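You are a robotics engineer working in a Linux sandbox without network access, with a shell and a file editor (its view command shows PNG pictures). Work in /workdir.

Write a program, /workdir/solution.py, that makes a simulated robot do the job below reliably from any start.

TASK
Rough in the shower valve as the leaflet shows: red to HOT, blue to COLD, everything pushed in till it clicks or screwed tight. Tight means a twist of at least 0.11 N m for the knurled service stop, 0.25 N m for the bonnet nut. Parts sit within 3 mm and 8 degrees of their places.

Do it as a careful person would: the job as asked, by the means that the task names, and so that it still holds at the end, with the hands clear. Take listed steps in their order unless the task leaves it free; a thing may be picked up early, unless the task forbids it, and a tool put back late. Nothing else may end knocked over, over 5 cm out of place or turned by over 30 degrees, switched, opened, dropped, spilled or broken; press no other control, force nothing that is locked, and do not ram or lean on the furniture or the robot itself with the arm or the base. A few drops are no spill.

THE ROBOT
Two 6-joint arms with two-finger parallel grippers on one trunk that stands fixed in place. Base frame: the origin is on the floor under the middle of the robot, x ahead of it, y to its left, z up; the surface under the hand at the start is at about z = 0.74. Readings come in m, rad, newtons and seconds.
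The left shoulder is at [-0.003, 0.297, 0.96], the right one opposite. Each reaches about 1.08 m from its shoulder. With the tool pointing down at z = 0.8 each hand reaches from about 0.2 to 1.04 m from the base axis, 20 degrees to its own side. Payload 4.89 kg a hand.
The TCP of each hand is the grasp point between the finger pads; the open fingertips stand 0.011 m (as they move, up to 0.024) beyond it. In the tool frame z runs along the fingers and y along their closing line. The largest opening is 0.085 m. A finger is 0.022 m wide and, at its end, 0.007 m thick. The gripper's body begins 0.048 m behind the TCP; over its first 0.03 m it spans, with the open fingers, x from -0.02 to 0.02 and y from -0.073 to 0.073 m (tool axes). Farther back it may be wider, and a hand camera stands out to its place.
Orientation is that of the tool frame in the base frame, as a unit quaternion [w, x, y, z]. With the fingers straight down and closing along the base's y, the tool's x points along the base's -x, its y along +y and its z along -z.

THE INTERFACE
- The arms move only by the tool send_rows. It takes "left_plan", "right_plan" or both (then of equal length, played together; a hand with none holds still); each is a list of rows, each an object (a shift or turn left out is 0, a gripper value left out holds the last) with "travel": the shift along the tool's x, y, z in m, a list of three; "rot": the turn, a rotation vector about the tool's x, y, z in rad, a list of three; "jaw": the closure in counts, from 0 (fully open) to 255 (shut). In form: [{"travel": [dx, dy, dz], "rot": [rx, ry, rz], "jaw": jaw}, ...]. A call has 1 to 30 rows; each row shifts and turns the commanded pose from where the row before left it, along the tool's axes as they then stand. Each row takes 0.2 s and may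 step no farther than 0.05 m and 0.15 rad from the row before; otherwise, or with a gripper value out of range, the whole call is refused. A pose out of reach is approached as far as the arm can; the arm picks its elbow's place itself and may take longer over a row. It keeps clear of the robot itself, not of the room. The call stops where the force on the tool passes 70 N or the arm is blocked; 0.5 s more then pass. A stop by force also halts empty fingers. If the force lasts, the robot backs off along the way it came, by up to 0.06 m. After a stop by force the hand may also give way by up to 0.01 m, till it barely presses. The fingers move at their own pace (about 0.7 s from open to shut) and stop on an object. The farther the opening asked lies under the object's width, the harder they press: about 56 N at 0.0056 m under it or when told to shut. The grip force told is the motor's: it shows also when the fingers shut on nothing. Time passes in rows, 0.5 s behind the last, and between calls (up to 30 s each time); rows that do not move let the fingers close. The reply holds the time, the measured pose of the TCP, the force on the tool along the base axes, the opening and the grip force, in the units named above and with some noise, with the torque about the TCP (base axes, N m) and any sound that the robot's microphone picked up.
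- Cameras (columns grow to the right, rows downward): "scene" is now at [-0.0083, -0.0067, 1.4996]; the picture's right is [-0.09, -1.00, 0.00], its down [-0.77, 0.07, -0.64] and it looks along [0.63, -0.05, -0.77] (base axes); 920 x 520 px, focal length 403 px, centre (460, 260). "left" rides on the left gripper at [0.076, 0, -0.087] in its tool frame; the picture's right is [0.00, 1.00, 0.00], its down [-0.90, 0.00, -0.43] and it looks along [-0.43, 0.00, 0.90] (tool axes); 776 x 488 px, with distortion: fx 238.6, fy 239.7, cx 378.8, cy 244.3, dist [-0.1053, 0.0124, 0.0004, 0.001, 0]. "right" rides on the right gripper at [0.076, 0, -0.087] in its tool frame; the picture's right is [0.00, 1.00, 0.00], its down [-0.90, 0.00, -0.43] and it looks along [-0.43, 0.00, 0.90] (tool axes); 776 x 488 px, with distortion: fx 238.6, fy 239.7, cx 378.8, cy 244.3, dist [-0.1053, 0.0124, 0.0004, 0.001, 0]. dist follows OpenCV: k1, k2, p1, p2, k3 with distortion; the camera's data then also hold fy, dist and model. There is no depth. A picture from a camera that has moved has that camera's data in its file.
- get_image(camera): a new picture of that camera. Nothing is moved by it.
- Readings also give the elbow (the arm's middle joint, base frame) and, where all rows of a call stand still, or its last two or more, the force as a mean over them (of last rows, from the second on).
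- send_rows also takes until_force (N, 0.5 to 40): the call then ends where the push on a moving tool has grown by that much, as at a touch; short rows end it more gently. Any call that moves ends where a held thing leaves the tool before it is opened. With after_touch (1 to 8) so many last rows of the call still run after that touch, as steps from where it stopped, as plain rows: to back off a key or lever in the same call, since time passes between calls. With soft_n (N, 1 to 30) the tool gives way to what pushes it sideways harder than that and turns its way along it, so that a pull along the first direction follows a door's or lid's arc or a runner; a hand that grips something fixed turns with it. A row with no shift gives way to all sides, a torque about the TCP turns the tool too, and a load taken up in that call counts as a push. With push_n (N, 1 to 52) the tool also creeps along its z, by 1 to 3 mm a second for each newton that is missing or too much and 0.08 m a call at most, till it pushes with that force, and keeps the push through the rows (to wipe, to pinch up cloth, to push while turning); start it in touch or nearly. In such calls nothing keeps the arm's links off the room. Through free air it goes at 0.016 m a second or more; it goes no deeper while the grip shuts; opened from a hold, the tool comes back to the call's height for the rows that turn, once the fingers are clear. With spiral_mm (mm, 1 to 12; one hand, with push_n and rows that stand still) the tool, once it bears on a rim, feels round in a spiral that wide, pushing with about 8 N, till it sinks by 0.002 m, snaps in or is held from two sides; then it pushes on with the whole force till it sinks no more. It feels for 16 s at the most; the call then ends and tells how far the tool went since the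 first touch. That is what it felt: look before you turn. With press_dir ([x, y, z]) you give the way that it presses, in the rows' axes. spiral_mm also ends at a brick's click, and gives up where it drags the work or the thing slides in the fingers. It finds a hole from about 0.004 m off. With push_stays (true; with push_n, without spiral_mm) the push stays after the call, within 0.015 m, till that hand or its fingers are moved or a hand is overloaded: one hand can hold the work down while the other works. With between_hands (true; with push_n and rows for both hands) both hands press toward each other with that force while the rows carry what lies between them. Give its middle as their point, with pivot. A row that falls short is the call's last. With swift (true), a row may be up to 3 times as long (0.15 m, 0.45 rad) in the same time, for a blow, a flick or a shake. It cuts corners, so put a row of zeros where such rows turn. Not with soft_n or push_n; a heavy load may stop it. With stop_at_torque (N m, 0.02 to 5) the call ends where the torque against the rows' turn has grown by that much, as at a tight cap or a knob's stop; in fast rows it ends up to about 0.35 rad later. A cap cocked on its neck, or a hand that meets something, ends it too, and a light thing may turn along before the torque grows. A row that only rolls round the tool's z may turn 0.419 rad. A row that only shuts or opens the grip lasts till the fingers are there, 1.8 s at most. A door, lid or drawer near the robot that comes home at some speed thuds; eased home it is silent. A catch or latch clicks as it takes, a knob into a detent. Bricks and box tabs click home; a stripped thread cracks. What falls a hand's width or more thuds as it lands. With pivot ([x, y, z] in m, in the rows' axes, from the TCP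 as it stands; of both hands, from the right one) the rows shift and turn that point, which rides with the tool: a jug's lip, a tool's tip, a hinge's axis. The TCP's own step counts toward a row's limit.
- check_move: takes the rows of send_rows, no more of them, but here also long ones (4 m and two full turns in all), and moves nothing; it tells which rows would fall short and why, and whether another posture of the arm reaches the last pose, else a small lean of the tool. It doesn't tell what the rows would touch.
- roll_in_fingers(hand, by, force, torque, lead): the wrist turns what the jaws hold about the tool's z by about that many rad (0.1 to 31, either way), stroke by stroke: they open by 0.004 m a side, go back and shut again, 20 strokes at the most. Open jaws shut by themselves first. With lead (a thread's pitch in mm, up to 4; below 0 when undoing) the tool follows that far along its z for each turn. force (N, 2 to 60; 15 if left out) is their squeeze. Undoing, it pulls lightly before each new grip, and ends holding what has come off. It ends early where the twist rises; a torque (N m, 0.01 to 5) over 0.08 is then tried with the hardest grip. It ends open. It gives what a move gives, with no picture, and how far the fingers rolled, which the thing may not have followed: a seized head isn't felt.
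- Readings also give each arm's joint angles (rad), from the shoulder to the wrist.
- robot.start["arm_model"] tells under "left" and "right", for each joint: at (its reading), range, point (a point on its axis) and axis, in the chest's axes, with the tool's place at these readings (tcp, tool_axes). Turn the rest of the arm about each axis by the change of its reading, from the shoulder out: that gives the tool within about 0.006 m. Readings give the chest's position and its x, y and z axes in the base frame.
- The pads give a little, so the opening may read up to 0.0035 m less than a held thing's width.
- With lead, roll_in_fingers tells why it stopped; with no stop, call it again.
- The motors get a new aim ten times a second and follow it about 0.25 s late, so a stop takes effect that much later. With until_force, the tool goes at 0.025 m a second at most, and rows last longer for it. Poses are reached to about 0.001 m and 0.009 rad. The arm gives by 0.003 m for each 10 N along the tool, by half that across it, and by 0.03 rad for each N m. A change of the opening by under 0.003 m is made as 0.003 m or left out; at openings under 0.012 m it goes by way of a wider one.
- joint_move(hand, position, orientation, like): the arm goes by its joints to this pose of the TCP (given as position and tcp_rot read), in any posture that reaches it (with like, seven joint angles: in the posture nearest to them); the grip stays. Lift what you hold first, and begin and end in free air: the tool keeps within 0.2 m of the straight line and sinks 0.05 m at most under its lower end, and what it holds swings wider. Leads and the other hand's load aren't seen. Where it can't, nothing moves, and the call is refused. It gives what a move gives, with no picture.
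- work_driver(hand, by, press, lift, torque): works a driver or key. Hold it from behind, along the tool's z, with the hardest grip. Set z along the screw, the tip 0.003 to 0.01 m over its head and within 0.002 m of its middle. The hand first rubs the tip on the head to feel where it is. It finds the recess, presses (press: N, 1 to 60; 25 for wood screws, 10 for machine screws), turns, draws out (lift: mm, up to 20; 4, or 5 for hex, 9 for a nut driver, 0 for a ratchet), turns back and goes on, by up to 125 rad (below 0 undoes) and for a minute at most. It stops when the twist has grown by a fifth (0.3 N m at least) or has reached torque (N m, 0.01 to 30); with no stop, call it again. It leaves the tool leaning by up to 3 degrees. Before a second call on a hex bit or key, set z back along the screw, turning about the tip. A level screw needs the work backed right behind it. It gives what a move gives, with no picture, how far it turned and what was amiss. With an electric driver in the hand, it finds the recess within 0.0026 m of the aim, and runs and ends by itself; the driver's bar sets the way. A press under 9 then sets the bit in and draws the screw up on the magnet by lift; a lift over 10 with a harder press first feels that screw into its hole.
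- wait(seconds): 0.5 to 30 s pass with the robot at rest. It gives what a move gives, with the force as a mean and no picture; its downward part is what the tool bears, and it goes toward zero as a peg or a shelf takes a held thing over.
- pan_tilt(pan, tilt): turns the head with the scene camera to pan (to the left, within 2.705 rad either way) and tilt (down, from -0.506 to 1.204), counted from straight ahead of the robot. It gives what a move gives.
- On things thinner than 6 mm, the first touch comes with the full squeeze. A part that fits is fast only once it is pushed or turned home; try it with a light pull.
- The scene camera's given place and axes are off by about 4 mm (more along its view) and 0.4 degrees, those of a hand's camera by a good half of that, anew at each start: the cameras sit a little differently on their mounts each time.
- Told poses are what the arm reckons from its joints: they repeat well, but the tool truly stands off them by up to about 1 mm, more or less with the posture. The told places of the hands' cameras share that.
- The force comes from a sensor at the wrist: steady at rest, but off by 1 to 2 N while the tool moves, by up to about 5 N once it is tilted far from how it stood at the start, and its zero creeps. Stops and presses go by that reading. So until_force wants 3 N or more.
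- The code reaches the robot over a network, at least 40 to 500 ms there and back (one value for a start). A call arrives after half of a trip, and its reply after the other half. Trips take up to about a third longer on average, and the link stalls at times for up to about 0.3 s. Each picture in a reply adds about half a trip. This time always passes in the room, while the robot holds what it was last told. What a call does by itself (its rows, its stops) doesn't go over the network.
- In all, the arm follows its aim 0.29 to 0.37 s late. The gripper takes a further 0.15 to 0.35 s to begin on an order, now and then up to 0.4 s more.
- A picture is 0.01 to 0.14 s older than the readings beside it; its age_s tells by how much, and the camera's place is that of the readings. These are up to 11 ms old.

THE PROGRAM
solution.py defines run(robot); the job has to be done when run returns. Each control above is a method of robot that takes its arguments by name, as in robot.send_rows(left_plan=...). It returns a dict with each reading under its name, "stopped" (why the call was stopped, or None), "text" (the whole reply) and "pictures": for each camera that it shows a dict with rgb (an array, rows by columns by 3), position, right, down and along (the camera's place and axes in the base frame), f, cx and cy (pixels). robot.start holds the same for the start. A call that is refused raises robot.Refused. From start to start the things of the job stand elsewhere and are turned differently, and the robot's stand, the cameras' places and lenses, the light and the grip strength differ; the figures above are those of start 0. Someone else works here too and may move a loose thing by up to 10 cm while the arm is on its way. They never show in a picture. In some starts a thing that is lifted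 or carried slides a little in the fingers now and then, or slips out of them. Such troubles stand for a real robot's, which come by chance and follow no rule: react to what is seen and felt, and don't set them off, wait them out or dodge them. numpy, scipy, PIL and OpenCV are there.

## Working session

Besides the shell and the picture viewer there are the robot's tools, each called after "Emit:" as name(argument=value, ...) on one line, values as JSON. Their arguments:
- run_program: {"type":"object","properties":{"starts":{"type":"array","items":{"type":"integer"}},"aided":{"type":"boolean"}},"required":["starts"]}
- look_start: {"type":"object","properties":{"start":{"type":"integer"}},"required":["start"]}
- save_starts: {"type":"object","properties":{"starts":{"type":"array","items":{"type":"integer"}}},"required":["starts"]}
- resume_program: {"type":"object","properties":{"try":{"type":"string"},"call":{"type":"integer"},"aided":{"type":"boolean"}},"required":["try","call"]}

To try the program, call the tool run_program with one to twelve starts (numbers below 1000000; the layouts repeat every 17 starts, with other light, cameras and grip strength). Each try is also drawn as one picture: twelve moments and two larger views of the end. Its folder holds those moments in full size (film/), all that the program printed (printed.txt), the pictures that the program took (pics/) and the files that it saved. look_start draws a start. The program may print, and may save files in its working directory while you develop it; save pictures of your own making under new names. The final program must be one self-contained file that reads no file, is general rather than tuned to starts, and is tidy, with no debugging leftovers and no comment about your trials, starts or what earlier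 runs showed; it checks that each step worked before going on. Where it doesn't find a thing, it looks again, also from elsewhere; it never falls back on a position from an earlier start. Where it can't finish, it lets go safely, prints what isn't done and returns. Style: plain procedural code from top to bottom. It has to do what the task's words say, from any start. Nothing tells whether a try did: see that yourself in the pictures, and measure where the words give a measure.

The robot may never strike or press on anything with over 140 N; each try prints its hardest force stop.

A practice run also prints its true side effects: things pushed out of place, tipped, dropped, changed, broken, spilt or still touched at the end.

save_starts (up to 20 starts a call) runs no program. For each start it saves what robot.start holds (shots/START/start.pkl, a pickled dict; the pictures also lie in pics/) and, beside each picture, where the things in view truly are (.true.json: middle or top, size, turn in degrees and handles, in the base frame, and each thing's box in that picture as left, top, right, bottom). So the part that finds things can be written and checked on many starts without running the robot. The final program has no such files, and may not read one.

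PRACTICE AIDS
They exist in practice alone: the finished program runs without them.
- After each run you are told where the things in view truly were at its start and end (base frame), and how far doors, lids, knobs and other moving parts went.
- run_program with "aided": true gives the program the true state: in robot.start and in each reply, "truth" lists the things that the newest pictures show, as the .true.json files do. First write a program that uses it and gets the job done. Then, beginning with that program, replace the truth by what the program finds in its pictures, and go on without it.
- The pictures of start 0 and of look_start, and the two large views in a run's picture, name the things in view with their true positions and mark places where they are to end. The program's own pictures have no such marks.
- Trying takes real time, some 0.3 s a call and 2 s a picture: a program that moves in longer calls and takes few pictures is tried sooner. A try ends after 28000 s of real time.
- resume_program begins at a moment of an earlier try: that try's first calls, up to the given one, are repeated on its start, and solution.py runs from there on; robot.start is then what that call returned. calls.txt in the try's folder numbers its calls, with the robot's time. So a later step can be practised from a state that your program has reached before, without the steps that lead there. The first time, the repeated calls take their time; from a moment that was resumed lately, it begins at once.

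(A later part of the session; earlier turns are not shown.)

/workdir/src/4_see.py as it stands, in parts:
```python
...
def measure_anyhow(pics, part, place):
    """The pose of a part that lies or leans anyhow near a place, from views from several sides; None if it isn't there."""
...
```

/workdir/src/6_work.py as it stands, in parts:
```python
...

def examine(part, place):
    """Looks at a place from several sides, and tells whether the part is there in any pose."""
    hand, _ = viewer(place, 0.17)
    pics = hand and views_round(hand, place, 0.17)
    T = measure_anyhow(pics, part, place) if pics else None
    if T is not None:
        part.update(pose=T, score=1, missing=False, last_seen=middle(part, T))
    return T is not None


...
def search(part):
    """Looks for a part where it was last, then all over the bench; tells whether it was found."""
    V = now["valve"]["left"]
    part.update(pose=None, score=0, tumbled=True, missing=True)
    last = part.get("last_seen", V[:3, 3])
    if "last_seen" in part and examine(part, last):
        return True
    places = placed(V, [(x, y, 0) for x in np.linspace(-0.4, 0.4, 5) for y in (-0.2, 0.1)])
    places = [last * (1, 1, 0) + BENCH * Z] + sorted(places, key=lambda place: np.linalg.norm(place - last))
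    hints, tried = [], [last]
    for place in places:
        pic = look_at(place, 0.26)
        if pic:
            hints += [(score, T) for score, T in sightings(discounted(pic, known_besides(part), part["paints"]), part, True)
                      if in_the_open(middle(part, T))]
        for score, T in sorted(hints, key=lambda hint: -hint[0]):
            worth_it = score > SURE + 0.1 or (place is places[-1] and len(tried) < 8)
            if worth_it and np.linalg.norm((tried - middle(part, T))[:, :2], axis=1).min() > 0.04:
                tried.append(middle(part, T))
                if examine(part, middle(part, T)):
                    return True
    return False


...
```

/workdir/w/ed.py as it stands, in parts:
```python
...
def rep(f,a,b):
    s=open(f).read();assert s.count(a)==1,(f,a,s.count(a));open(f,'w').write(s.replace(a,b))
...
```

```bash
cd /workdir && cat src/4_see.py
```

```text
# ---------------------------------------------------------------- pictures and the fitting of edges

def picture(camera):
    shown = call("get_image", camera=camera)["pictures"][camera]
    axes = np.column_stack([shown["right"], shown["down"], shown["along"]])
    return dict(camera=camera, rgb=shown["rgb"].astype(np.float32), told=pose(shown["position"], axes),
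                focal=np.array([shown["f"], shown.get("fy", shown["f"])]), centre=np.array([shown["cx"], shown["cy"]]),
                dist=np.array(shown.get("dist", np.zeros(5)), float), gap=opening(camera) if camera in HANDS else 0)


def eye_of(pic):
    return pic["told"] @ now["mount"][pic["camera"]]


def project(pic, points, eye=None):
    p = placed(inverse(eye_of(pic) if eye is None else eye), points)
    x, y = np.moveaxis(p[..., :2] / np.maximum(p[..., 2:], 1e-3), -1, 0)
    k1, k2, p1, p2, k3 = pic["dist"]
    r2 = np.minimum(x * x + y * y, 5)
    radial = 1 + r2 * (k1 + r2 * (k2 + r2 * k3)) + 2 * p1 * np.clip(y, -3, 3) + 2 * p2 * np.clip(x, -3, 3)
    return np.stack([x * radial + p2 * r2, y * radial + p1 * r2], -1) * pic["focal"] + pic["centre"]


def at_height(pic, pixels, height):
    """Where the rays through these pixels meet a level plane; very far off if they miss it."""
    plain = ((np.asarray(pixels, float) - pic["centre"]) / pic["focal"]).reshape(-1, 1, 2)
    xy = cv2.undistortPoints(plain, np.eye(3), pic["dist"])[:, 0]
    eye = eye_of(pic)
    rays = np.column_stack([xy, np.ones(len(xy))]) @ eye[:3, :3].T
    return eye[:3, 3] + rays * (height - eye[2, 3]) / np.minimum(rays[:, 2:], -1e-3)


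def in_view(pic, pixels, margin=3, past_fingers=True):
    rows, columns = pic["rgb"].shape[:2]
    u, v = pixels[..., 0], pixels[..., 1]
    inside = (u > margin) & (u < columns - 1 - margin) & (v > margin) & (v < rows - 1 - margin)
    if past_fingers and pic["camera"] in HANDS:
        x, y = np.moveaxis((pixels - pic["centre"]) / pic["focal"], -1, 0)
        inside &= (y < 0.1) | (abs(x) > pic["gap"] / 280 + 0.05 + y) | ((abs(x) < pic["gap"] / 280 - 0.02) & (y < 0.6))
    return inside


def sample(image, pixels):
    return cv2.remap(image, pixels.astype(np.float32), None, cv2.INTER_LINEAR)


def tone(rgb):
    """Brightness, redness and yellowness, on which light and colour casts act as mere shifts."""
    r, g, b = np.moveaxis(np.log(np.asarray(rgb, np.float32) + 8), -1, 0)
    return np.stack([(r + g + b) / 3, r - g, g - b], -1)


def outline(faces, eye, ground, step):
    """Points on a turned shape's visible edges, the directions across them and the paints on either side."""
    points, tangents = [], []
    for face in faces:
        origin, axis = face[:3], face[3:6]
        s0, r0, ds, dr = face[6:10]
        along = (eye - origin) @ axis
        aside = eye - origin - along * axis
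        e1, e2 = unit(aside), np.cross(axis, unit(aside))
        if r0 + dr > 2 * MM:
            a = np.linspace(0, 2 * math.pi, int(2 * math.pi * (r0 + dr) / step), endpoint=False)[:, None]
            points.append(origin + (s0 + ds) * axis + (r0 + dr) * (np.cos(a) * e1 + np.sin(a) * e2))
            tangents.append(np.cos(a) * e2 - np.sin(a) * e1)
        cosine = (r0 + (along - s0) * dr / ds) / (np.linalg.norm(aside) + 1e-9)
        if abs(ds) > step and abs(cosine) < 1:
            k = np.arange(step / 2, abs(ds), step)[:, None] / abs(ds)
            for sine in np.array([1, -1]) * math.sqrt(1 - cosine ** 2):
                out = cosine * e1 + sine * e2
                points.append(origin + (s0 + k * ds) * axis + (r0 + k * dr) * out)
                tangents.append(0 * k + unit(ds * axis + dr * out))
    points = np.vstack(points)
    sight = points - eye
    across = unit(np.cross(np.vstack(tangents), sight))
    (face_a, far_a), (face_b, far_b) = (cast(faces, eye, unit(sight + by * across)) for by in (-1e-4, 1e-4))
    keep = (face_a != face_b) & (abs(np.minimum(far_a, far_b) - np.linalg.norm(sight, axis=1)) < 4 * MM)
    paints = np.append(faces[:, 10], PAINT[ground]).astype(int)
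    sides = [paints[cast(faces, eye, unit(sight + by * across)[keep])[0]] for by in (-7e-4, 7e-4)]
    return np.column_stack([points[keep], across[keep], *sides])


def rim(x0, x1, y0, y1, z, inner, outer):
    """Edge points, as outline gives them, round a level rectangle in millimetres."""
    rows = [(x, y, z, 0, way, 0) for y, way in ((y0, -1), (y1, 1)) for x in np.arange(x0 + 2, x1 - 1, 2)]
    rows += [(x, y, z, way, 0, 0) for x, way in ((x0, -1), (x1, 1)) for y in np.arange(y0 + 2, y1 - 1, 2)]
    return np.array([(*row, PAINT[inner], PAINT[outer]) for row in rows]) * (MM, MM, MM, 1, 1, 1, 1, 1)


def find_edges(pic, T, edges, reach, past_fingers=True):
    """Looks across each expected edge for its change of colour.

    Gives the model points that were found, their pixels, the edges' normals, and how many were looked for.
    """
    weight = np.array([0.35, 1, 0.8])
    change = (TONE[edges[:, 7].astype(int)] - TONE[edges[:, 6].astype(int)]) * weight
    points = placed(T, edges[:, :3])
    pixels = project(pic, points)
    keep = in_view(pic, pixels, reach + 3, past_fingers) & ~hidden(pic, points, pixels) & change.any(1)
    edges, change, points, pixels = edges[keep], change[keep], points[keep], pixels[keep]
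    if not len(edges):
        return points, pixels, pixels, 0
    across = edges[:, 3:6] @ T[:3, :3].T
    along = unit(project(pic, points + 1e-4 * unit(np.cross(across, points - eye_of(pic)[:3, 3]))) - pixels)
    normal = project(pic, points + 1e-4 * across) - pixels
    normal = unit(normal - along * (normal * along).sum(1, keepdims=True))
    offsets = np.arange(-reach - 2, reach + 2.1, 0.5)
    line = pixels[:, None] + offsets[:, None] * normal[:, None]
    colours = sum(sample(pic["rgb"], line + k * along[:, None]) for k in (-1, 0, 1)) / 3
    shade = (tone(colours) * weight * unit(change)[:, None]).sum(2)
    rise = (shade[:, 6:] - shade[:, :-6]) * (1 - 0.3 * (offsets[3:-3] / reach) ** 2)
    each, best = np.arange(len(edges)), rise[:, 1:-1].argmax(1) + 1
    around = best[:, None] + np.arange(-1, 7)
    step = colours[each, best + 6] - colours[each, best]
    slope = np.maximum((np.diff(colours, axis=1)[each[:, None], around] * step[:, None]).sum(2), 0) ** 3 + 1e-9
    offset = (slope * (offsets[around] + 0.25)).sum(1) / slope.sum(1)
    found = rise[each, best] > np.maximum(0.04, 0.2 * np.linalg.norm(change, axis=1))
    return edges[found, :3], (pixels + offset[:, None] * normal)[found], normal[found], len(edges)


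def fit_edges(pics, edges_from, model, spread, reaches, past_fingers=True):
    """Fits the numbers x of model(x) = (pose of the thing, change of the camera's mount) to the pictures.

    Each number is expected within its spread of zero. Gives model(x) and the share of edges that match.
    """
    def misses(x):
        T, mount = model(x * spread)
        return np.concatenate([((project(pic, placed(T, points), eye_of(pic) @ mount) - pixels) * normals).sum(1)
                               for pic, (points, pixels, normals, _) in zip(pics, found)])

    x = np.zeros(len(spread))
    for reach in reaches:
        T, mount = model(x * spread)
        moved = [dict(pic, told=eye_of(pic) @ mount @ inverse(now["mount"][pic["camera"]])) for pic in pics]
        found = [find_edges(pic, T, edges_from((inverse(T) @ eye_of(pic))[:3, 3]), reach, past_fingers) for pic in moved]
        slopes = np.array([misses(x + 0.01 * change) - misses(x) for change in np.eye(len(x))]) / 0.01
        for _ in range(8):
            miss = misses(x)
            weighted = slopes / (1 + (4 * miss / reach) ** 2)
            x = x - np.linalg.solve(weighted @ slopes.T + 4 * np.eye(len(x)), weighted @ miss + 4 * x)
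    return *model(x * spread), (abs(misses(x)) < 1).sum() / max(30, sum(count for *_, count in found))


def fit_valve(pics, V):
    """The valve's pose and the change of the camera's mount that explain several views of it."""
    faces = valve_faces()
    flat = np.vstack([rim(37.5, 82.5, 36, 56, 18.4, "red", "board"), rim(-82.5, -37.5, 36, 56, 18.4, "blue", "board")])

    def edges_from(eye):
        return np.vstack([outline(faces, eye, "board", 1.5 * MM), flat[cast(faces, eye, unit(flat[:, :3] - eye))[0] < 0]])

    def model(x):
        return V @ pose(x[:3], turn(x[3] * Z)), pose(x[4:7], turn(x[7:]))

    spread = np.array([0.02, 0.02, 0.0015, 0.1] + [0.003] * 3 + [0.004] * 3)
    return fit_edges(pics, edges_from, model, spread, (9, 6, 4, 3, 2))


def measure_leaflet(pics, near, doubt, margin):
    """Fits the leaflet, within doubt of a pose, by the edges near its foot; tells whether they show.

    The hands will then keep margin millimetres more from it.
    """
    def fit_from(L):
        return fit_edges(pics, lambda eye: edges, lambda x: (L @ pose((*x[:2], 0), turn(x[2] * Z)) @ leaning, np.eye(4)),
                         np.array([0.005, 0.01, 0.1]), (20, 14, 9, 6, 4, 3))

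    edges = rim(-210, 210, -80, 0, 0, "print", "bench")
    edges = np.vstack([edges[edges[:, 4] > 0][::3], edges[edges[:, 4] == 0]])
    leaning = pose(axes=turn(-math.atan(1 / LEAFLET_LEAN) * X))
    fits = [fit_from(near @ pose(x * doubt * X, turn(angle * doubt * Z))) for x in (0, -0.5, 0.5) for angle in (0, -2, 2)]
    T, _, share = max(fits, key=lambda fit: fit[2] * (np.linalg.norm((fit[0] - near)[:3, 3]) < doubt))
    found = share > 0.35 and np.linalg.norm((T - near)[:3, 3]) < doubt
    if found:
        now["things"]["leaflet"] = T @ inverse(leaning), leaflet_skin(margin)
    return found


# ---------------------------------------------------------------- finding things by their colours

def work_area(pic):
    """A mask of where the picture shows the part of the bench that matters."""
    rows, columns = pic["rgb"].shape[:2]
    pixels = np.stack(np.meshgrid(np.arange(1.5, columns, 4), np.arange(1.5, rows, 4)), -1)
    ground = at_height(pic, pixels, BENCH).reshape(*pixels.shape[:2], 3)
    V = now["valve"].get(pic["camera"])
    if V is None:
        area = (ground[..., 0] > 0.25) & (np.hypot(ground[..., 0], ground[..., 1]) < 1.15)
    else:
        area = (abs(placed(inverse(V), ground) - (0, -0.09, 0)) < (0.6, 0.39, 1)).all(-1)
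    return cv2.resize((area & in_view(pic, pixels)).astype(np.uint8), (columns, rows)) > 0


def expected(pic, parts):
    """The paint (0 for the bench) and the distance that each pixel should show of the valve, the leaflet and these parts."""
    paints, far = np.zeros(pic["rgb"].shape[:2], np.uint8), np.full(pic["rgb"].shape[:2], 9000, np.float32)
    if "leaflet" in now["things"]:
        pixels = project(pic, placed(*now["things"]["leaflet"]))
        pixels = pixels[in_view(pic, pixels, -40, False)]
        if len(pixels):
            cv2.fillConvexPoly(paints, cv2.convexHull(pixels.astype(np.int32)), PAINT["print"])
    shapes = [(part["pose"], part["skin"], part["coat"]) for part in parts]
    if now["valve"]:
        shapes.append((now["valve"][pic["camera"]], now["valve skin"], now["valve coat"]))
    for T, points, coat in shapes:
        pixels = project(pic, placed(T, points))
        shown = in_view(pic, pixels, 0, False)
        # Whole millimetres of distance, with the paint in the decimals, so that the nearest point's paint wins.
        code = np.round(np.linalg.norm(placed(T, points) - eye_of(pic)[:3, 3], axis=1) / MM) + coat / 32
        np.minimum.at(far, tuple(np.round(pixels[shown]).astype(int).T[::-1]), code[shown])
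    far = cv2.dilate(cv2.erode(far, np.ones((9, 9))), np.ones((7, 7)))
    return np.where(far < 9000, far % 1 * 32, paints).astype(int), far * MM


def hidden(pic, points, pixels):
    if "far" not in pic:
        return np.zeros(pixels.shape[:-1], bool)
    u, v = np.moveaxis(np.clip(pixels, 0, np.array(pic["far"].shape[::-1]) - 1).astype(int), -1, 0)
    return pic["far"][v, u] < np.linalg.norm(points - eye_of(pic)[:3, 3], axis=-1) - 6 * MM


def against_bench(pic, mask):
    """The picture's tones less those of the bench round about."""
    tones = tone(pic["rgb"])
    small, known = tones[::4, ::4], mask[::4, ::4]
    usual = np.median(small[known] if known.any() else small[0], axis=0)
    bench = usual
    for _ in range(3):
        weight = known * np.exp(-0.5 * (((small - bench) / (0.45, 0.08, 0.1)) ** 2).sum(-1))
        bench = ((cv2.GaussianBlur(small * weight[..., None], (0, 0), 9) + 0.01 * usual)
                 / (cv2.GaussianBlur(weight, (0, 0), 9) + 0.01)[..., None])
    return tones - cv2.resize(bench, tones.shape[1::-1]).astype(np.float32)


def evidence(pic, paint):
    """How much each pixel looks like a paint, from 0 to 1."""
    if "tones" not in pic:
        pic["open"] = work_area(pic) & (expected(pic, [part for part in now["parts"] if part["on_valve"]])[0] == 0)
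        pic["tones"] = cv2.GaussianBlur(against_bench(pic, pic["open"]), (0, 0), 0.6)
    if paint in pic:
        return pic[paint]
    _, red, yellow, least, most, darkest, brightest = PAINTS[paint]
    light, r, y = np.moveaxis(pic["tones"], -1, 0)
    size = math.hypot(red, yellow)
    strength, aside = (r * red + y * yellow) / size, abs(r * yellow - y * red) / size
    margins = [(strength - least) / (0.05 + 0.3 * abs(least)), (most - strength) / 0.15,
               (light - darkest) / 0.2, (brightest - light) / 0.2]
    if least >= 0:
        margins.append((0.07 + 0.25 * strength - aside) / 0.08)
    pic[paint] = np.clip(0.5 + np.min(margins, axis=0), 0, 1)
    return pic[paint]


def match_patches(pics, patches, frame, half, pitch, headings):
    """Finds a thing from level rectangles (paint, z, x0, x1, y0, y1, weight) that should show or lack a paint.

    It is sought within half (x, y) of the frame's origin. Gives its score, at most 1, and its pose.
    """
    def lattice(half):
        return np.stack(np.meshgrid(*[pitch * np.arange(-int(h / pitch), int(h / pitch) + 1) for h in half], 0), -1)[:, :, 0]

    reach = max(math.hypot(max(map(abs, patch[2:4])), max(map(abs, patch[4:6]))) for patch in patches) * MM
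    ground, around = lattice(np.add(half, reach)), lattice((reach, reach))
    layers = {}
    for paint, z in {patch[:2] for patch in patches}:
        total, seen = 0, 0.02
        for pic in pics:
            pixels = project(pic, placed(frame, ground + z * MM * Z))
            total = total + in_view(pic, pixels) * sample(evidence(pic, paint), pixels)
            seen = seen + in_view(pic, pixels)
        layers[paint, z] = (total / seen).astype(np.float32)
    best = -1, None
    for heading in headings:
        x, y, _ = np.moveaxis(around @ turn(heading * Z) / MM, -1, 0)
        kernels = dict.fromkeys(layers, 0)
        for paint, z, x0, x1, y0, y1, weight in patches:
            cover = np.clip(0.5 + np.min([x - x0, x1 - x, y - y0, y1 - y], axis=0) * MM / pitch, 0, 1)
            kernels[paint, z] = kernels[paint, z] + weight * cover / cover.sum()
        score = sum(cv2.filter2D(layers[key], -1, kernels[key]) for key in layers)
        score = score / sum(max(0, patch[-1]) for patch in patches) - (abs(ground[..., :2]) > half).any(-1)
        if score.max() > best[0]:
            best = score.max(), frame @ pose(ground.reshape(-1, 3)[score.argmax()], turn(heading * Z))
    return best


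def spot_valve(pics, near=None):
    patches = [("red", 18, 38, 82, 36, 56, 1), ("blue", 18, -82, -38, 36, 56, 1), ("board", 18, -110, 110, 57, 70, 0.5),
               ("brass", 45, -96, 96, -10, 10, 1), ("brass", 45, -10, 10, -50, 50, 0.5),
               ("board", 18, -110, 110, 90, 105, -0.5), ("brass", 18, -110, 110, 58, 100, -1)]
    if near is None:
        return match_patches(pics, patches, pose((0.65, 0, BENCH)), (0.4, 0.75), 6 * MM, np.arange(0, 360, 6) * DEG)
    return match_patches(pics, patches, near, (0.05, 0.05), 2 * MM, np.arange(-12, 13, 1.5) * DEG)


def spot_leaflet(pics, V):
    """The leaflet leans back behind the valve; its frame lies under the middle of its lower edge."""
    patches = []
    for z, inner, outer in ((-22, -2, 0), (14, 1, -0.5), (60, 1, -0.5), (150, 1, -0.5), (250, 1, -0.5), (290, -1, 0)):
        y = -LEAFLET_LEAN * z
        patches += [("steel", z, x0, x1, y - 5, y + 5, weight)
                    for x0, x1, weight in ((-205, 205, inner), (-250, -220, outer), (220, 250, outer))]
    return match_patches(pics, patches, V @ pose((0, -0.25, 0)), (0.25, 0.14), 5 * MM, np.arange(-30, 31, 2) * DEG)


def spot_block(pics, V):
    patches = [("pine", 20, -44, 44, -21, 21, 2), ("pine", 20, -58, 58, -35, 35, -1.5), ("dark", 20, -44, 44, -21, 21, -1),
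               ("dark", 20, -25, -19, -3, 3, 0.5), ("dark", 20, 19, 25, -3, 3, 0.5), ("board", 20, -44, 44, -21, 21, -0.3)]
    return match_patches(pics, patches, V @ pose((0, -0.06, 0)), (0.45, 0.22), 3 * MM, np.arange(0, 180, 7.5) * DEG)


def discounted(pic, known, paints):
    """A copy of the picture with evidence for these paints, which says little where a known thing has a like paint."""
    shown, far = expected(pic, known)
    area, hues = work_area(pic), unit(TONE[:, 1:])
    layers = {}
    for paint in paints:
        alike = hues @ hues[PAINT[paint]] > 0.72
        alike[[PAINT["bench"], PAINT["board"], PAINT["print"]]] = False, False, True
        layers[paint] = np.minimum(evidence(pic, paint), np.where(alike[shown], UNTOLD, area)).astype(np.float32)
    ground = np.maximum(evidence(pic, "bench"), shown > 0).astype(np.float32)
    return dict(pic, layers=layers, far=far, ground=ground)


def colour_scores(pics, part, centres, axes):
    """For many middles and axes of the part: how well each of its paints shows there and not beside, at most 1."""
    total = weights = 0
    for pic in pics:
        sight = unit(eye_of(pic)[:3, 3] - centres)
        cosine = np.clip((sight * axes).sum(1), -1, 1)
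        aside = unit(sight - cosine[:, None] * axes)
        aspect = np.round(np.arccos(cosine) / ASPECT).astype(int)
        points = centres[:, None, None] + part["spots"][aspect] @ np.stack([aside, np.cross(axes, aside), axes], 1)[:, None]
        pixels = project(pic, points)
        behind, inside = hidden(pic, points, pixels), in_view(pic, pixels)
        for k, paint in enumerate(part["paints"]):
            values = np.where(behind[:, k], UNTOLD, sample(pic["layers"][paint], pixels[:, k]))
            on, beside = np.split(np.where(inside[:, k], values, np.repeat((0, 0.8), 48)), 2, axis=1)
            fit = on.mean(1) - 0.8 * np.maximum(beside - UNTOLD, 0).mean(1) / (1 - UNTOLD)
            weight = part["weights"][aspect, k]
            unseen = np.maximum(0, 0.7 * part["weights"][:, k].mean() - weight)
            total = total + weight * np.log(0.1 + 0.9 * np.maximum(fit, 0)) + unseen * math.log(0.15)
            weights = weights + weight + unseen
    return np.exp(total / weights)


def best_match(pics, part, centres, axes, shifts, swings):
    """Improves on guesses of the part's middle and axis, varying them in the given directions; gives (score, pose)."""
    chance = np.random.default_rng(0)
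    for spread in 0.7 ** np.arange(2 + sum(shifts) + sum(swings)):
        best = np.argsort(-colour_scores(pics, part, centres, axes))[:4 + 4 * len(pics)].repeat(10)
        noise = spread * chance.normal(size=(2, len(best), 3)) * (np.arange(len(best)) % 10 > 0)[:, None]
        centres = centres[best] + noise[0] * shifts * 0.4 * part["radius"]
        axes = unit(axes[best] + noise[1] * swings * min(0.4, 1.5 * part["radius"] / part["length"]))
    scores = colour_scores(pics, part, centres, axes)
    centre, axis = centres[scores.argmax()], axes[scores.argmax()]
    return scores.max(), pose(centre - axis * part["length"] / 2, axes_along(axis, Z if abs(axis[2]) < 0.7 else Y))


def sightings(pic, part, anyhow=False):
    """Each place where the picture may show the part, resting in its usual way or anyhow, as (score, pose)."""
    blobs = cv2.morphologyEx((pic["layers"][part["own"]] > 0.5).astype(np.uint8), cv2.MORPH_CLOSE, np.ones((5, 5)))
    _, _, stats, pixels = cv2.connectedComponentsWithStats(blobs)
    way, size = part["ways"][0], math.hypot(part["length"], 2 * part["radius"])
    places = at_height(pic, pixels, middle(part, resting(part, (0, 0), 0, way))[2])
    scale = pic["focal"][0] / ((places - eye_of(pic)[:3, 3]) @ eye_of(pic)[:3, 2])
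    share = stats[:, 4] / scale ** 2 / (2 * part["length"] * part["radius"])
    swings = np.array((1, 1, 1) if anyhow else (0, 0, 0) if way else (1, 1, 0))
    noise = np.random.default_rng(0).normal(size=(2, 40 + 30 * sum(swings) ** 2, 3))
    found = []
    for k in [k for k in np.argsort(abs(np.log(share / 0.8))) if k and 0.12 < share[k] < 4 and stats[k, 4] > 25][:9]:
        around = cv2.getRectSubPix(pic["ground"], (int(2 * size * scale[k]) + 1,) * 2, tuple(pixels[k]))
        if around.mean() > 0.1:
            score, T = best_match([pic], part, places[k] + noise[0] * (1, 1, 0) * 0.5 * part["radius"],
                                  unit(noise[1] * swings + 1e-3 * way * Z), (1, 1, 0), swings)
            found.append((score * min(1.0, 0.5 + 2.5 * around.mean()), T))
    return [(score, T) for score, T in found if score > FAINT]


def loose_parts():
    held = [holding[0] for holding in now["held"].values() if holding]
    return [part for part in now["parts"] if not part["on_valve"] and not any(part is other for other in held)]


def apart(part, A, B):
    return np.linalg.norm(middle(part, A) - middle(part, B))


def known_besides(part):
    return [other for other in now["parts"] if other is not part and other["score"] > SURE]


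def note_parts(pic):
    """Brings the places of the loose parts up to date; the surest claim on a place wins."""
    parts = [part for part in loose_parts() if not part["tumbled"]]
    fixed = [part for part in now["parts"] if part["on_valve"] or (part["tumbled"] and part["pose"] is not None)]
    pic = discounted(pic, fixed, {paint for part in parts for paint in part["paints"]})
    claims = []
    for part in parts:
        twins = [other["pose"] for other in parts
                 if other is not part and other["own"] == part["own"] and other["kind"] == part["kind"]]
        for score, T in sightings(pic, part):
            if all(twin is None or apart(part, T, twin) > 0.015 for twin in twins):
                claims.append((score, part, T, True))
        if part["pose"] is not None:
            pixels = project(pic, placed(part["pose"], part["skin"]))
            shown = sample(pic["open"].astype(np.float32), pixels[None]).mean() > 0.9
            near = np.linalg.norm((eye_of(pic) - part["pose"])[:2, 3]) < 0.16
            claims.append((part["score"] * (0.7 if shown and near else 1), part, part["pose"], False))
    for part in parts:
        part["pose"], part["score"] = None, 0
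    taken = np.zeros((1, 3))
    for score, part, T, fresh in sorted(claims, key=lambda claim: -claim[0]):
        if score > FAINT and part["pose"] is None:
            points = placed(T, part["skin"])
            on_bench = cKDTree(taken[:, :2]).query(points[:, :2], distance_upper_bound=0.01)[0] < 2 * MM
            in_picture = cKDTree(project(pic, taken)).query(project(pic, points), distance_upper_bound=9)[0] < 3
            if on_bench.mean() < 0.3 and not (fresh and in_picture.mean() > 0.6):
                part["pose"], part["score"] = T, score
                taken = np.vstack([taken, points])


def fit_part(pics, part, model, spread, reaches, past_fingers=True):
    T, _, share = fit_edges(pics, lambda eye: outline(part["faces"], eye, "bench", MM), lambda x: (model(x), np.eye(4)),
                            np.array(spread), reaches, past_fingers)
    return T, share


def matching_edges(pic, part, T, slack=0.4 * MM):
    return fit_part([pic], part, lambda x: shifted(T, x), [slack] * 3, (3, 2))[1]


def turn_to_marks(pics, part, T):
    """Rolls an upright cartridge's pose till x points from its red mark to the blue one. None if they don't show."""
    if part["kind"] != "cartridge" or lies(T):
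        return T
    angles = np.arange(360) * DEG
    points = np.array([[r * level(angle) + 41 * Z for angle in angles] for r in (13.5, 14.5, 15.5)]) * MM
    votes = np.zeros(360)
    for pic in pics:
        eye = (inverse(T) @ eye_of(pic))[:3, 3]
        sight = (points - eye).reshape(-1, 3)
        pixels = project(pic, placed(T, points))
        shown = cast(part["faces"], eye, unit(sight))[1] > np.linalg.norm(sight, axis=1) - MM
        for paint, offset in (("blue", 0), ("red", 180)):
            vote = (sample(evidence(pic, paint), pixels) - 0.15) * shown.reshape(3, 360) * in_view(pic, pixels)
            votes += np.roll(vote.mean(0), offset) / len(pics)
    window = np.clip((24 - abs(np.arange(-24, 25))) / 12, 0, 1)
    votes = np.convolve(np.tile(votes, 3), window, "same")[360:720]
    return rolled(T, angles[votes.argmax()]) if votes.max() > 6 else None


def measure_resting(pics, part):
    """The exact pose of a part on the bench in one hand's pictures; None if it isn't where it is thought to be."""
    T = shifted(resting(part, middle(part, part["pose"]), heading_of(part["pose"][:3, 2]) if lies(part["pose"]) else 0,
                        round(part["pose"][2, 2])), (now["valve"][pics[0]["camera"]][2, 3] - BENCH) * Z)
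    centre = pose(middle(part, T))

    def model(x):
        return centre @ pose((x[0], x[1], 0), turn(x[2] * Z * lies(T))) @ inverse(centre) @ T

    found, _ = fit_part(pics, part, model, (0.01, 0.01, 0.4), (8, 5, 3, 2))
    if matching_edges(pics[-1], part, found) < 0.4:
        return None
    return turn_to_marks(pics, part, found)


def fit_anyhow(pics, part, centre, axis):
    """Fits the part's edges from a guess of its middle and axis; gives the colours' score, the share of edges and the pose."""
    T, back = pose(centre, axes_along(axis, Z if abs(axis[2]) < 0.7 else Y)), pose(-Z * part["length"] / 2)
    found, share = fit_part(pics, part, lambda x: T @ pose(x[:3], turn((*x[3:], 0))) @ back, [0.004] * 3 + [0.2] * 2, (6, 4, 3, 2))
    score = colour_scores(pics, part, centre[None], axis[None])[0]
    axis = found[:3, 2] * (-1 if part["kind"] == "ring" and found[2, 2] < 0 else 1)
    square = axis * ((1, 1, 0) if lies(found) else Z)
    axis = square if np.linalg.norm(square) > math.cos(4 * DEG) else axis
    return score, share, pose(middle(part, found), axes_along(axis, found[:3, 1])) @ back


def measure_anyhow(pics, part, place):
    """The pose of a part that lies or leans anyhow near a place, from views from several sides; None if it isn't there."""
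    pics = [discounted(pic, known_besides(part), part["paints"] + ["steel", "shade"]) for pic in pics]
    for pic in pics:
        pic["layers"]["black"] = np.maximum(pic["layers"]["steel"], pic["layers"]["shade"])
    steps = np.arange(-0.07, 0.071, 0.005)
    points = np.stack(np.meshgrid(place[0] + steps, place[1] + steps, BENCH + np.arange(0.008, 0.13, 0.005)), -1)
    points = points.reshape(len(steps), -1, 3)
    votes = sum(sample(cv2.GaussianBlur(pic["layers"][part["own"]], (0, 0), 3), project(pic, points)) for pic in pics)
    likely = points.reshape(-1, 3)[np.argsort(-votes.ravel())[:int(part["length"] * part["radius"] ** 2 / 3e-8)]]
    chance = np.random.default_rng(0)
    centres, fits = chance.choice(likely, 2000), []
    for _ in range(3):
        _, T = best_match(pics, part, centres, unit(chance.normal(size=centres.shape)), (1, 1, 1), (1, 1, 1))
        fits += [fit_anyhow(pics, part, middle(part, T), way * T[:3, 2]) for way in (1, -1)]
        score, share, T = max(fits, key=lambda fit: fit[0] + fit[1])
        centres = middle(part, T) + 0.3 * part["radius"] * chance.normal(size=centres.shape)
    x, y, z = placed(inverse(now["valve"][pics[0]["camera"]]) @ T, part["skin"]).T / MM
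    sunk = (18 * (abs(x) < 105) * (abs(y) < 65) - z).max() > (8 if part["kind"] == "cartridge" else 4)
    return turn_to_marks(pics, part, T) if score > FAINT and score + share > 1 and share > 0.3 and not sunk else None


def measure_held(hand):
    """The held part's pose in the tool's frame, where it may have slid or swung, and the share of edges that match."""
    part, grip = now["held"][hand]
    pics, W = [picture(hand)], tool(hand)
    pads = pose(Z * (finger_reach(opening(hand)) - 6) * MM)
    T, share = max((fit_part(pics, part, lambda x: W @ pads @ pose(x[:3], turn(x[3] * Y)) @ inverse(pads) @ grip,
                             (0.0015, 0.0003, 0.0015, 0.07), reaches, past_fingers=False)
                    for reaches in ((20, 14, 10, 6, 4, 3, 2), (10, 6, 4, 3, 2))), key=lambda found: found[1])
    return inverse(W) @ T, share


def shows_at(pic, part, T):
    """How much of the part's own paint shows where it should at T on the valve; None if that place is hidden."""
    eye = eye_of(pic)
    points = placed(T, part["skin"])
    rays, pixels = unit(points - eye[:3, 3]), project(pic, points)
    face, distance = cast(part["faces"], (inverse(T) @ eye)[:3, 3], rays @ T[:3, :3])
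    shown = in_view(pic, pixels) & (face >= 0) & (part["faces"][face, 10] == PAINT[part["own"]])
    fitted = [(other["faces"], other["pose"]) for other in now["parts"] if other["on_valve"] and other is not part]
    for faces, at in fitted + [(valve_faces(), now["valve"][pic["camera"]])]:
        shown &= cast(faces, (inverse(at) @ eye)[:3, 3], rays @ at[:3, :3])[1] > distance
    return sample(evidence(pic, part["own"]), pixels[None, shown]).mean() if shown.mean() > 0.1 else None
```

```bash
cd /workdir && cat src/5_grasp.py; cat w/dev_inject.py; cat w/t34.py
```

```text
# ---------------------------------------------------------------- choosing grips

def backed(T, by):
    return shifted(T, -by * MM * T[:3, 2])


def pinches(part, T):
    """Ways to hold a resting part, as (cost, place on its axis, tool axes, sideways shift of the pads).

    With a shift of None, tilted pads take it by their lower corner.
    """
    tilts = np.array([0, 15, -15, 30, -30, 45, -45, 55, -55]) * DEG
    axis, found = T[:3, 2], []
    across = level(heading_of(axis) + 90 * DEG)
    shifts = (None, 0) if part["tumbled"] else (None,)
    for roll in range(0, 360, 10 if lies(T) else 15):
        closing = turn(roll * DEG * axis) @ across
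        down = closing * closing[2] - Z
        if abs(closing[2]) < (0.55 if part["tumbled"] else 0.2):
            found += [(0.3 * rank + 3.5 * abs(closing[2]) + 0.3 * (shift == 0), along * MM,
                       axes_along(turn(tilt * closing) @ down, closing), shift)
                      for (rank, along), tilt, shift in itertools.product(enumerate(part["grips"]), tilts, shifts)]
    if part["length"] < 0.05 and abs(axis[2]) < 0.55:
        down = axis * axis[2] - Z
        found += [(0.6 + 0.03 * abs(shift), part["length"] / 2, axes_along(turn(tilt * axis) @ down, way * axis), shift)
                  for way, tilt, shift in itertools.product((1, -1), tilts[:5], (0, 7, -7))]
    return found


def grips(hand, part, T):
    """The pinches that this hand has room for, best first: its pose, the part's pose in it, and the openings."""
    tree = surroundings(hand, part)
    floor = T[2, 3] + part["bare"] * MM * T[2, 2] if T[2, 2] > 0.7 else now["valve"][hand][2, 3] + 2 * MM
    found = []
    for cost, along, axes, side in pinches(part, T):
        point, down = placed(T, along * Z), -axes[2]
        below = min(10, (point[2] - floor) / MM - (part["width"] / 2 + 11) * abs(down[1]) * (floor < BENCH + 0.01))
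        if side is None:
            side = np.sign(down[0]) * max(0, 11 - below / (2 * abs(down[0]) + 1e-6))
        depth = (below - 11 * abs(down[0]) + side * down[0]) / down[2]
        tips = pose(point - axes @ (side, 0, -depth) * MM, axes)
        x, y, z = placed(inverse(tips) @ T, part["skin"]).T / MM
        surely, width = (2 * abs(y[(abs(x) < 11 + margin) & (z < margin)]).max(initial=0) - 0.5 for margin in (-2, 1.5))
        W = backed(tips, finger_reach(width))
        for spare in (13, 7) if below > 2 and max(8, width - 1) < surely < 70 else ():
            poses = [W, backed(W, 23), backed(W, 46), backed(W, HOVER), shifted(W, 0.02 * Z), shifted(W, 0.04 * Z)]
            awkward = strain(hand, poses, width + spare, tree, 2 * MM)
            if awkward < math.inf:
                cost += awkward + lean_of(W) ** 2 + 0.1 * (13 - spare) + 0.2 * max(0, 5 - below)
                found.append(dict(cost=cost, hand=hand, tool=W, grip=inverse(W) @ T, shut=width, open=width + spare))
                break
    return sorted(found, key=lambda plan: plan["cost"])


def homes(hand, part):
    """The part's poses on the valve; all but the cartridge may be rolled about their axis."""
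    rolls = [0] if part["kind"] == "cartridge" else range(0, 360, 15)
    return [rolled(now["valve"][hand] @ part["home"], roll * DEG) for roll in rolls]


def transfer(hand, tree, choices, goals, approach):
    """Of the grips to choose from, the cheapest that brings the part along approach into one of the goals, or None."""
    best, least, known = None, math.inf, {}
    for plan in choices:
        for goal in goals if plan["cost"] < least else ():
            end = goal @ inverse(plan["grip"])
            cost = plan["cost"] + lean_of(end) ** 2
            if lean_of(end) < MOST_LEAN and cost < least:
                key = (round(plan["open"]), *np.round(end, 3).flat)
                if key not in known:
                    known[key] = strain(hand, [end, shifted(end, approach), backed(end, 50)], plan["open"], tree, 1.5 * MM)
                if cost + known[key] < least:
                    least = cost + known[key]
                    best = dict(plan, cost=least, goal=goal)
    return best


def plan_home(hand, part, choices):
    goals = homes(hand, part)
    plan = transfer(hand, surroundings(hand, part), choices, goals, goals[0][:3, 2] * (part["free"] + 12) * MM)
    return plan and dict(plan, home=True)


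def cheapest(plans, favoured):
    return min(filter(None, plans), key=lambda plan: plan["cost"] + 0.4 * (plan["hand"] != favoured), default=None)


def free_spots(hand, part):
    """Places on the bench with room for the part and the fingers, away from its edge and the other parts' lanes."""
    lanes = [lane(hand, other) for other in now["parts"] if not other["done"]]
    taken = cKDTree(np.vstack([surroundings(hand, part).data, *lanes])[:, :2])
    lattice = np.array([(x, y, 0) for x in np.arange(-0.32, 0.33, 0.02) for y in np.arange(-0.19, 0.14, 0.02)])
    spots = placed(now["valve"][hand], lattice)
    room = taken.query(spots[:, :2])[0] - max(part["length"] / 2, part["radius"])
    reach = np.linalg.norm((spots - now["arm"]["base"] * (1, SIDE[hand], 1))[:, :2], axis=1)
    far = np.linalg.norm(spots - part["last_seen"], axis=1)
    chosen = []
    for k in np.argsort(abs(reach - 0.65) + 0.6 * far + 2 * np.maximum(lattice[:, 1], 0) - 12 * np.minimum(room, 0.045)):
        if room[k] > 0.012 and all(np.linalg.norm(spots[k] - spot) > 0.09 for spot in chosen):
            chosen.append(spots[k])
    return chosen[:5]


def lane(hand, part):
    """Points of the space that the part sweeps on its last way home."""
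    return np.vstack([placed(now["valve"][hand] @ part["home"], part["skin"] + gap * MM * Z)
                      for gap in (0, part["free"] / 2 + 6, part["free"] + 12)])


def best_of_each(plans, sort):
    """The cheapest plan of each sort, cheapest first."""
    best = {}
    for plan in sorted(plans, key=lambda plan: plan["cost"]):
        best.setdefault(tuple(np.round(sort(plan), 1)), plan)
    return list(best.values())


def set_downs(hand, part, choices, way):
    """Plans that set the part down on a free spot in one way of resting, best first."""
    options = []
    for choice in choices:
        for roll in range(0, 360, 360 if abs(way) == 1 else 15 if abs(choice["grip"][1, 2]) > 0.7 else 180):
            roll = roll * DEG - heading_of(choice["grip"][1])
            end = rolled(resting(part, (0, 0), 0, way), roll) @ inverse(choice["grip"])
            if lean_of(end) < MOST_LEAN and lowest(end, hand_balls(choice["shut"])) > BENCH + 1.5 * MM:
                options.append(dict(cost=choice["cost"] + lean_of(end) ** 2, choice=choice, roll=roll))
    options = best_of_each(options, lambda option: option["choice"]["grip"][:3, 2])[:3]
    tree, spots, plans = surroundings(hand, part), options and free_spots(hand, part), []
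    for (rank, spot), heading, option in itertools.product(enumerate(spots), range(0, 360, 60), options):
        goal = shifted(resting(part, spot, heading * DEG, way), (now["valve"][hand][2, 3] - BENCH) * Z)
        plan = transfer(hand, tree, [option["choice"]], [rolled(goal, option["roll"])], 0.03 * Z)
        if plan:
            plans.append(dict(plan, home=False, cost=plan["cost"] + 0.15 * rank))
    return best_of_each(plans, lambda plan: plan["goal"][:2, 2:].flat)


def onward_cost(hand, part, T):
    """What the next move from T would cost, if the part lies there: onto its foot if it should stand, else home."""
    if not lies(T):
        return 0
    choices = grips(hand, part, T)
    if part["ways"][0] == 1:
        plans = [plan for way in part["ways"] if way > 0 for plan in set_downs(hand, part, choices, way)]
    else:
        plans = [plan_home(hand, part, choices)]
    return min((plan["cost"] for plan in plans if plan), default=6)


def plan_set_down(hand, part, choices):
    """A plan to set the part down, if possible in its usual way and so that it is easy to go on from there."""
    plans = []
    for rank, way in enumerate(part["ways"]):
        for plan in set_downs(hand, part, choices, way):
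            excess = max(0, onward_cost(hand, part, plan["goal"]) - 1.8)
            plans.append(dict(plan, cost=plan["cost"] + 3 * rank + excess))
            if not excess:
                break
        if plans:
            break
    return cheapest(plans, hand)


def plan_direct(part, favoured):
    if part["kind"] == "cartridge" and lies(part["pose"]):
        return None
    return cheapest([plan_home(hand, part, grips(hand, part, part["pose"])) for hand in HANDS], favoured)


def plan_aside(part, favoured):
    choices = {hand: grips(hand, part, part["pose"]) for hand in HANDS}
    return cheapest([plan_set_down(hand, part, choices[hand]) for hand in HANDS if choices[hand]], favoured)


def can_be_gripped(part):
    return any(grips(hand, part, part["pose"]) for hand in HANDS)


def supposing(part, T, test, *arguments):
    """What the test would give if the part were at T, or gone if T is None."""
    actual, part["pose"] = part["pose"], T
    result = test(*arguments)
    part["pose"] = actual
    return result


def hindrance(part, hand):
    """A loose part that is in this one's way, or that this one would shut in; None if there is none."""
    home = now["valve"][hand] @ part["home"]
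    last_way = cKDTree(lane(hand, part)[:, :2])
    others = [other for other in loose_parts() if other is not part and other["pose"] is not None]
    gaps = [last_way.query(placed(other["pose"], other["skin"])[:, :2])[0].min() for other in others]
    for other, gap in zip(others, gaps):
        if gap < 5 * MM or (gap < 0.06 and not supposing(part, home, can_be_gripped, other) and can_be_gripped(other)):
            return other
    if plan_direct(part, hand) is None:
        for other, gap in zip(others, gaps):
            near = gap < 0.07 or np.linalg.norm(middle(other, other["pose"]) - middle(part, part["pose"])) < 0.1
            if near and supposing(other, None, plan_direct, part, hand) and can_be_gripped(other):
                return other
    if not can_be_gripped(part):
        own = cKDTree(placed(part["pose"], part["skin"]))
        gaps = [own.query(placed(other["pose"], other["skin"]))[0].min() for other in others]
        return next((others[k] for k in np.argsort(gaps) if gaps[k] < 0.035 and can_be_gripped(others[k])), None)
    return None

DEV['dropped']=set()
_move=move
def move(hand,way,step=0.045,**o):
    h=now['held'][hand]
    if h and traceback.extract_stack()[-2].name=='travel' and h[0]['name'] not in DEV['dropped'] and len(way)>5:
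        DEV['dropped'].add(h[0]['name'])
        rng=np.random.default_rng(int(now['readings']['time_s']*10))
        k=int(rng.uniform(0.15,0.95)*len(way))+1
        _move(hand,way[:k],step)
        log('INJECT drop',h[0]['name'],_uv(middle(h[0],tool(hand)@h[1])))
        set_fingers(hand,opening(hand)+8);set_fingers(hand,0)
        return False
    return _move(hand,way,step,**o)
_do=do_step
def do_step(part):
    try: _do(part)
    except RuntimeError as e:
        log('FAILED',part['name'],e)
from t23 import *
import off
from multiprocessing import Pool
fa=off.fit_anyhow;R=[]
def f_(*a): r=fa(*a);R.append(r);return r
off.fit_anyhow=f_
def one(f):
    n=int(f.split('start')[1].split('/')[0]);E=pickle.load(open(f,'rb'))
    if 'block' not in E['things'] or (n==37 and int(f[-7:-4])>450): return None
    near=E['truth'] and np.linalg.norm(E['truth']['centre']-E['place'])<0.11
    if not near and hash(int(f[-7:-4]))%3: return None
    E,part=load(f,17+n%17);R.clear();t=time.time()
    T=measure_anyhow(E['pics'],part,E['place']);s,h,_=max(R,key=lambda r:r[0]+r[1])
    err=None if T is None or not E['truth'] else (round(np.linalg.norm(middle(part,T)-E['truth']['centre'])/MM),round(math.acos(np.clip(T[2,2],-1,1))/DEG),E['truth']['tilt'])
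    return f[8:11],n,f[-8:-4],part['kind'],bool(near),E['found'] is not None,T is not None,round(float(s),2),round(float(h),2),err,round(time.time()-t)
if __name__=='__main__':
    with Pool(2) as p:
        for r in p.imap(one,sorted(glob.glob('../runs/025_*/exam*.pkl'))):
            if r: print(*r,flush=True)
```

```bash
cd /workdir && cat w/ed.py && python - <<'E'
exec(open('w/ed.py').read())
rep(S,'''def measure_anyhow(pics, part, place):
    """The pose of a part that lies or leans anyhow near a place, from views from several sides; None if it isn't there."""
''','''def measure_anyhow(pics, part, place, bias):
    """The pose of a part that lies or leans anyhow near a place, from views from several sides; None if it isn't there.

    Where its two ends look alike, the one whose axis points along bias is taken.
    """
''')
rep(S,'key=lambda fit: fit[0] + fit[1])\n        centres','key=lambda fit: fit[0] + fit[1] + 0.1 * fit[2][:3, 2] @ bias)\n        centres')
rep(W,'def examine(part, place):','def examine(part, place, bias=(0, 0, 0)):')
rep(W,'measure_anyhow(pics, part, place) if','measure_anyhow(pics, part, place, bias) if')
rep(W,'''    part.update(pose=None, score=0, tumbled=True, missing=True)
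''','''    bias = 0 * Z if part["pose"] is None else part["pose"][:3, 2] * (1, 1, 0)
    part.update(pose=None, score=0, tumbled=True, missing=True)
''')
rep(W,'and examine(part, last):','and examine(part, last, bias):')
E
cat w/dev_log.py
```

```text
def sub(f,a,b,new):
    s=open(f).read();i=s.index(a);j=s.index(b,i) if b else len(s)
    open(f,'w').write(s[:i]+new+s[j:])
def rep(f,a,b):
    s=open(f).read();assert s.count(a)==1,(f,a,s.count(a));open(f,'w').write(s.replace(a,b))
B,A,P,S,G,W=['/workdir/src/'+n+'.py' for n in ('1_base','2_arm','3_plan','4_see','5_grasp','6_work')]

import pickle,time,builtins,traceback
np.set_printoptions(suppress=True,precision=1,linewidth=200)
DEV=dict(n=0,truth=None,held=[],exam=[],last={},busy=set())
def log(*a):
    with open('log.txt','a') as f: builtins.print('#%d'%DEV['n'],*a,file=f)
def print(*a):
    log('PRINT',*a)
    if a[0].startswith(('The valve','Stopped')): builtins.print(*a)
def _uv(c): return (placed(inverse(now['valve']['left']),c)/MM).round() if now['valve'] else c
_call=call
def call(control,**a):
    DEV['n']+=1
    r=_call(control,**a)
    if control=='get_image':
        DEV['truth']=r.get('truth');DEV['raw']=r['pictures'][a['camera']]
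        for t in DEV['truth'] or []:
            c=np.array(t['centre']);old=DEV['last'].setdefault(t['name'],[])
            if all(np.linalg.norm(c-o)>0.0025 for o in old):
                if len(old)>('stop' in t['name']) and _uv(c)[0]<520 and not any(b in t['name'] for b in DEV['busy']): log('MOVED',t['name'],_uv(old[-1]),'->',_uv(c),t.get('tilt'),t['yaw'])
                old.append(c)
    odd=[l for l in r['text'].splitlines() if not l.startswith(('left_','right_','time_s','chest','head pan')) and 'joints allow' not in l and 'stops so far' not in l and l.strip()]
    if odd and control!='get_image': log('   ',control,' | '.join(odd)[:300])
    return r
_picture=picture
def picture(c):
    p=_picture(c);p['truth']=DEV['truth'];return p
def _wrap(name,show):
    f=globals()[name]
    def g(*a,**k):
        r=f(*a,**k)
        s=show(r,*a,**k)
        if s is not None: log(name,*s)
        return r
    globals()[name]=g
def _tn(part): return part['name'] if part['kind']!='stop' else 'stop'
def _truth(part,near,truth=None):
    ts=[t for t in truth or DEV['truth'] or [] if _tn(part) in t['name']]
    return min(ts,key=lambda t:np.linalg.norm(t['centre']-near)) if ts else None
def _held(r,hand):
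    part,grip=now['held'][hand];g=r[0];W=tool(hand);t=_truth(part,W[:3,3])
    DEV['held'].append(dict(raw=dict(DEV['raw'],rgb=cv2.imencode('.png',DEV['raw']['rgb'])[1]),name=part['name'],grip=grip,tool=W,hand=hand,truth=t,mount=now['mount'][hand],V=now['valve'][hand],w=opening(hand),n=DEV['n']))
    return 'mid',(middle(part,g)-middle(part,grip))/MM,'rot',round(rotvec_of(g[:3,:3]@grip[:3,:3].T)[1]/DEG,1),round(r[1],2),'true',*(((placed(inverse(W),t['centre'])-middle(part,grip))/MM,t.get('tilt')) if t else ())
def _there(r,pic,part,T):
    t=_truth(part,middle(part,T));return part['name'],r and round(float(r),2),*((placed(inverse(T),t['centre'])/MM-Z*part['length']/2/MM,t.get('tilt'),t['yaw']) if t else ())
def _state(): return dict(valve=now['valve'],mount=now['mount'],things={k:v[0] for k,v in now['things'].items()},parts=[{k:p[k] for k in('pose','score','tumbled','on_valve','done')} for p in now['parts']])
def _exam(r,pics,part,place):
    t=_truth(part,place,[t for p in pics for t in p['truth'] or []])
    pickle.dump(dict(_state(),name=part['name'],place=place,truth=t,found=r,pics=[dict(p,rgb=cv2.imencode('.png',p['rgb'].astype(np.uint8))[1]) for p in pics]),open('exam%03d.pkl'%DEV['n'],'wb'))
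    return part['name'],'at',_uv(place),'%.2f %.2f'%max(DEV['exam'][-6:],key=sum),*((_uv(middle(part,r)),round(math.acos(np.clip(r[2,2],-1,1))/DEG)) if r is not None else ('none',)),'true',*((_uv(t['centre']),t.get('tilt')) if t else ())
_wrap('fit_anyhow',lambda r,*a:DEV['exam'].append(r[:2]))
_wrap('measure_held',_held);_wrap('shows_at',_there);_wrap('measure_anyhow',_exam)
for _n in('spot_valve','spot_leaflet','spot_block'): _wrap(_n,lambda r,*a:(round(float(r[0]),2),r[1][:2,3]/MM,round(heading_of(r[1][:,0])/DEG)))
def _leaf(r,pics,*m):
    if "leaflet" not in now["things"]: return (r,)
    L,sk=now['things']['leaflet'];t=[t for p in pics for t in p['truth'] or [] if 'leaf' in t['name']]
    D=t and inverse(pose([*t[0]['centre'][:2],BENCH],turn(Z*(t[0]['yaw']+180)*DEG))@pose((0,0.096,0)))@L
    return _uv(L[:3,3]),'margin',round(sk[0,1]/MM),*(('err',D[:2,3]/MM,round(heading_of(D[:,0])/DEG,1)) if t else ())
_wrap('measure_leaflet',_leaf)
_wrap('fit_valve',lambda r,*a:(r[0][:3,3]/MM,r[1][:3,3]/MM,round(r[2],2)))
_wrap('push',lambda r,hand,grip,home,idle,n,s:(round(r),'gap',round(gap_to(hand,grip,home),1),'F',(force(hand)-idle)@home[:3,:3]))
_wrap('press_end',lambda r,*a:(round(r,1),));_wrap('screw_down',lambda r,*a:(r,))
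def _close(r,part):
    t=_truth(part,middle(part,part['pose']))
    return part['name'],round(part['score'],2),_uv(middle(part,part['pose'])),round(part['pose'][2,2],1),'T'*part['tumbled'],*(('err',(middle(part,part['pose'])-t['centre'])/MM) if t else ())
_wrap('look_closely',_close)
_pick=pick_up
def pick_up(part,p,pics):
    DEV['busy']={_tn(part)}
    log('pick_up',p['hand'],'home' if p['home'] else 'ASIDE %s %.1f'%(_uv(middle(part,p['goal'])),p['goal'][2,2]),'cost %.1f lean %d/%d w %.1f+%d'%(p['cost'],lean_of(p['tool'])/DEG,lean_of(p['goal']@inverse(p['grip']))/DEG,p['shut'],p['open']-p['shut']))
    DEV['plan']=p
    _pick(part,p,pics)
_let=let_go
def let_go(hand,width):
    if traceback.extract_stack()[-2].name=='pick_up': log('  let go at',(inverse(DEV['plan']['tool'])@tool(hand))[:3,3]/MM,'w',opening(hand),'F',force(hand))
    _let(hand,width)
_wrap('search',lambda r,part:(part['name'],r))
_wrap('survey',lambda r:([round(float(p['score']),2) for p in now['parts']],))
_wrap('do_step',lambda r,part:('DONE',part['name'],round(now['readings']['time_s']),'cpu',round(time.process_time())))
_run=run
def run(robot):
    try: _run(robot)
    except Exception: log(traceback.format_exc());raise
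    finally: pickle.dump(DEV['held'],open('held.pkl','wb'))
```

```bash
cd /workdir && sed -i 's/def _exam(r,pics,part,place):/def _exam(r,pics,part,place,bias):/' w/dev_log.py && cp -r src w/src_026 && cat src/*.py w/dev_log.py w/dev_inject.py > solution.py && python -m pyflakes solution.py 2>&1 | head; python -c "import solution" && echo ok
```

```text
python3.13: No module named pyflakes
ok
```

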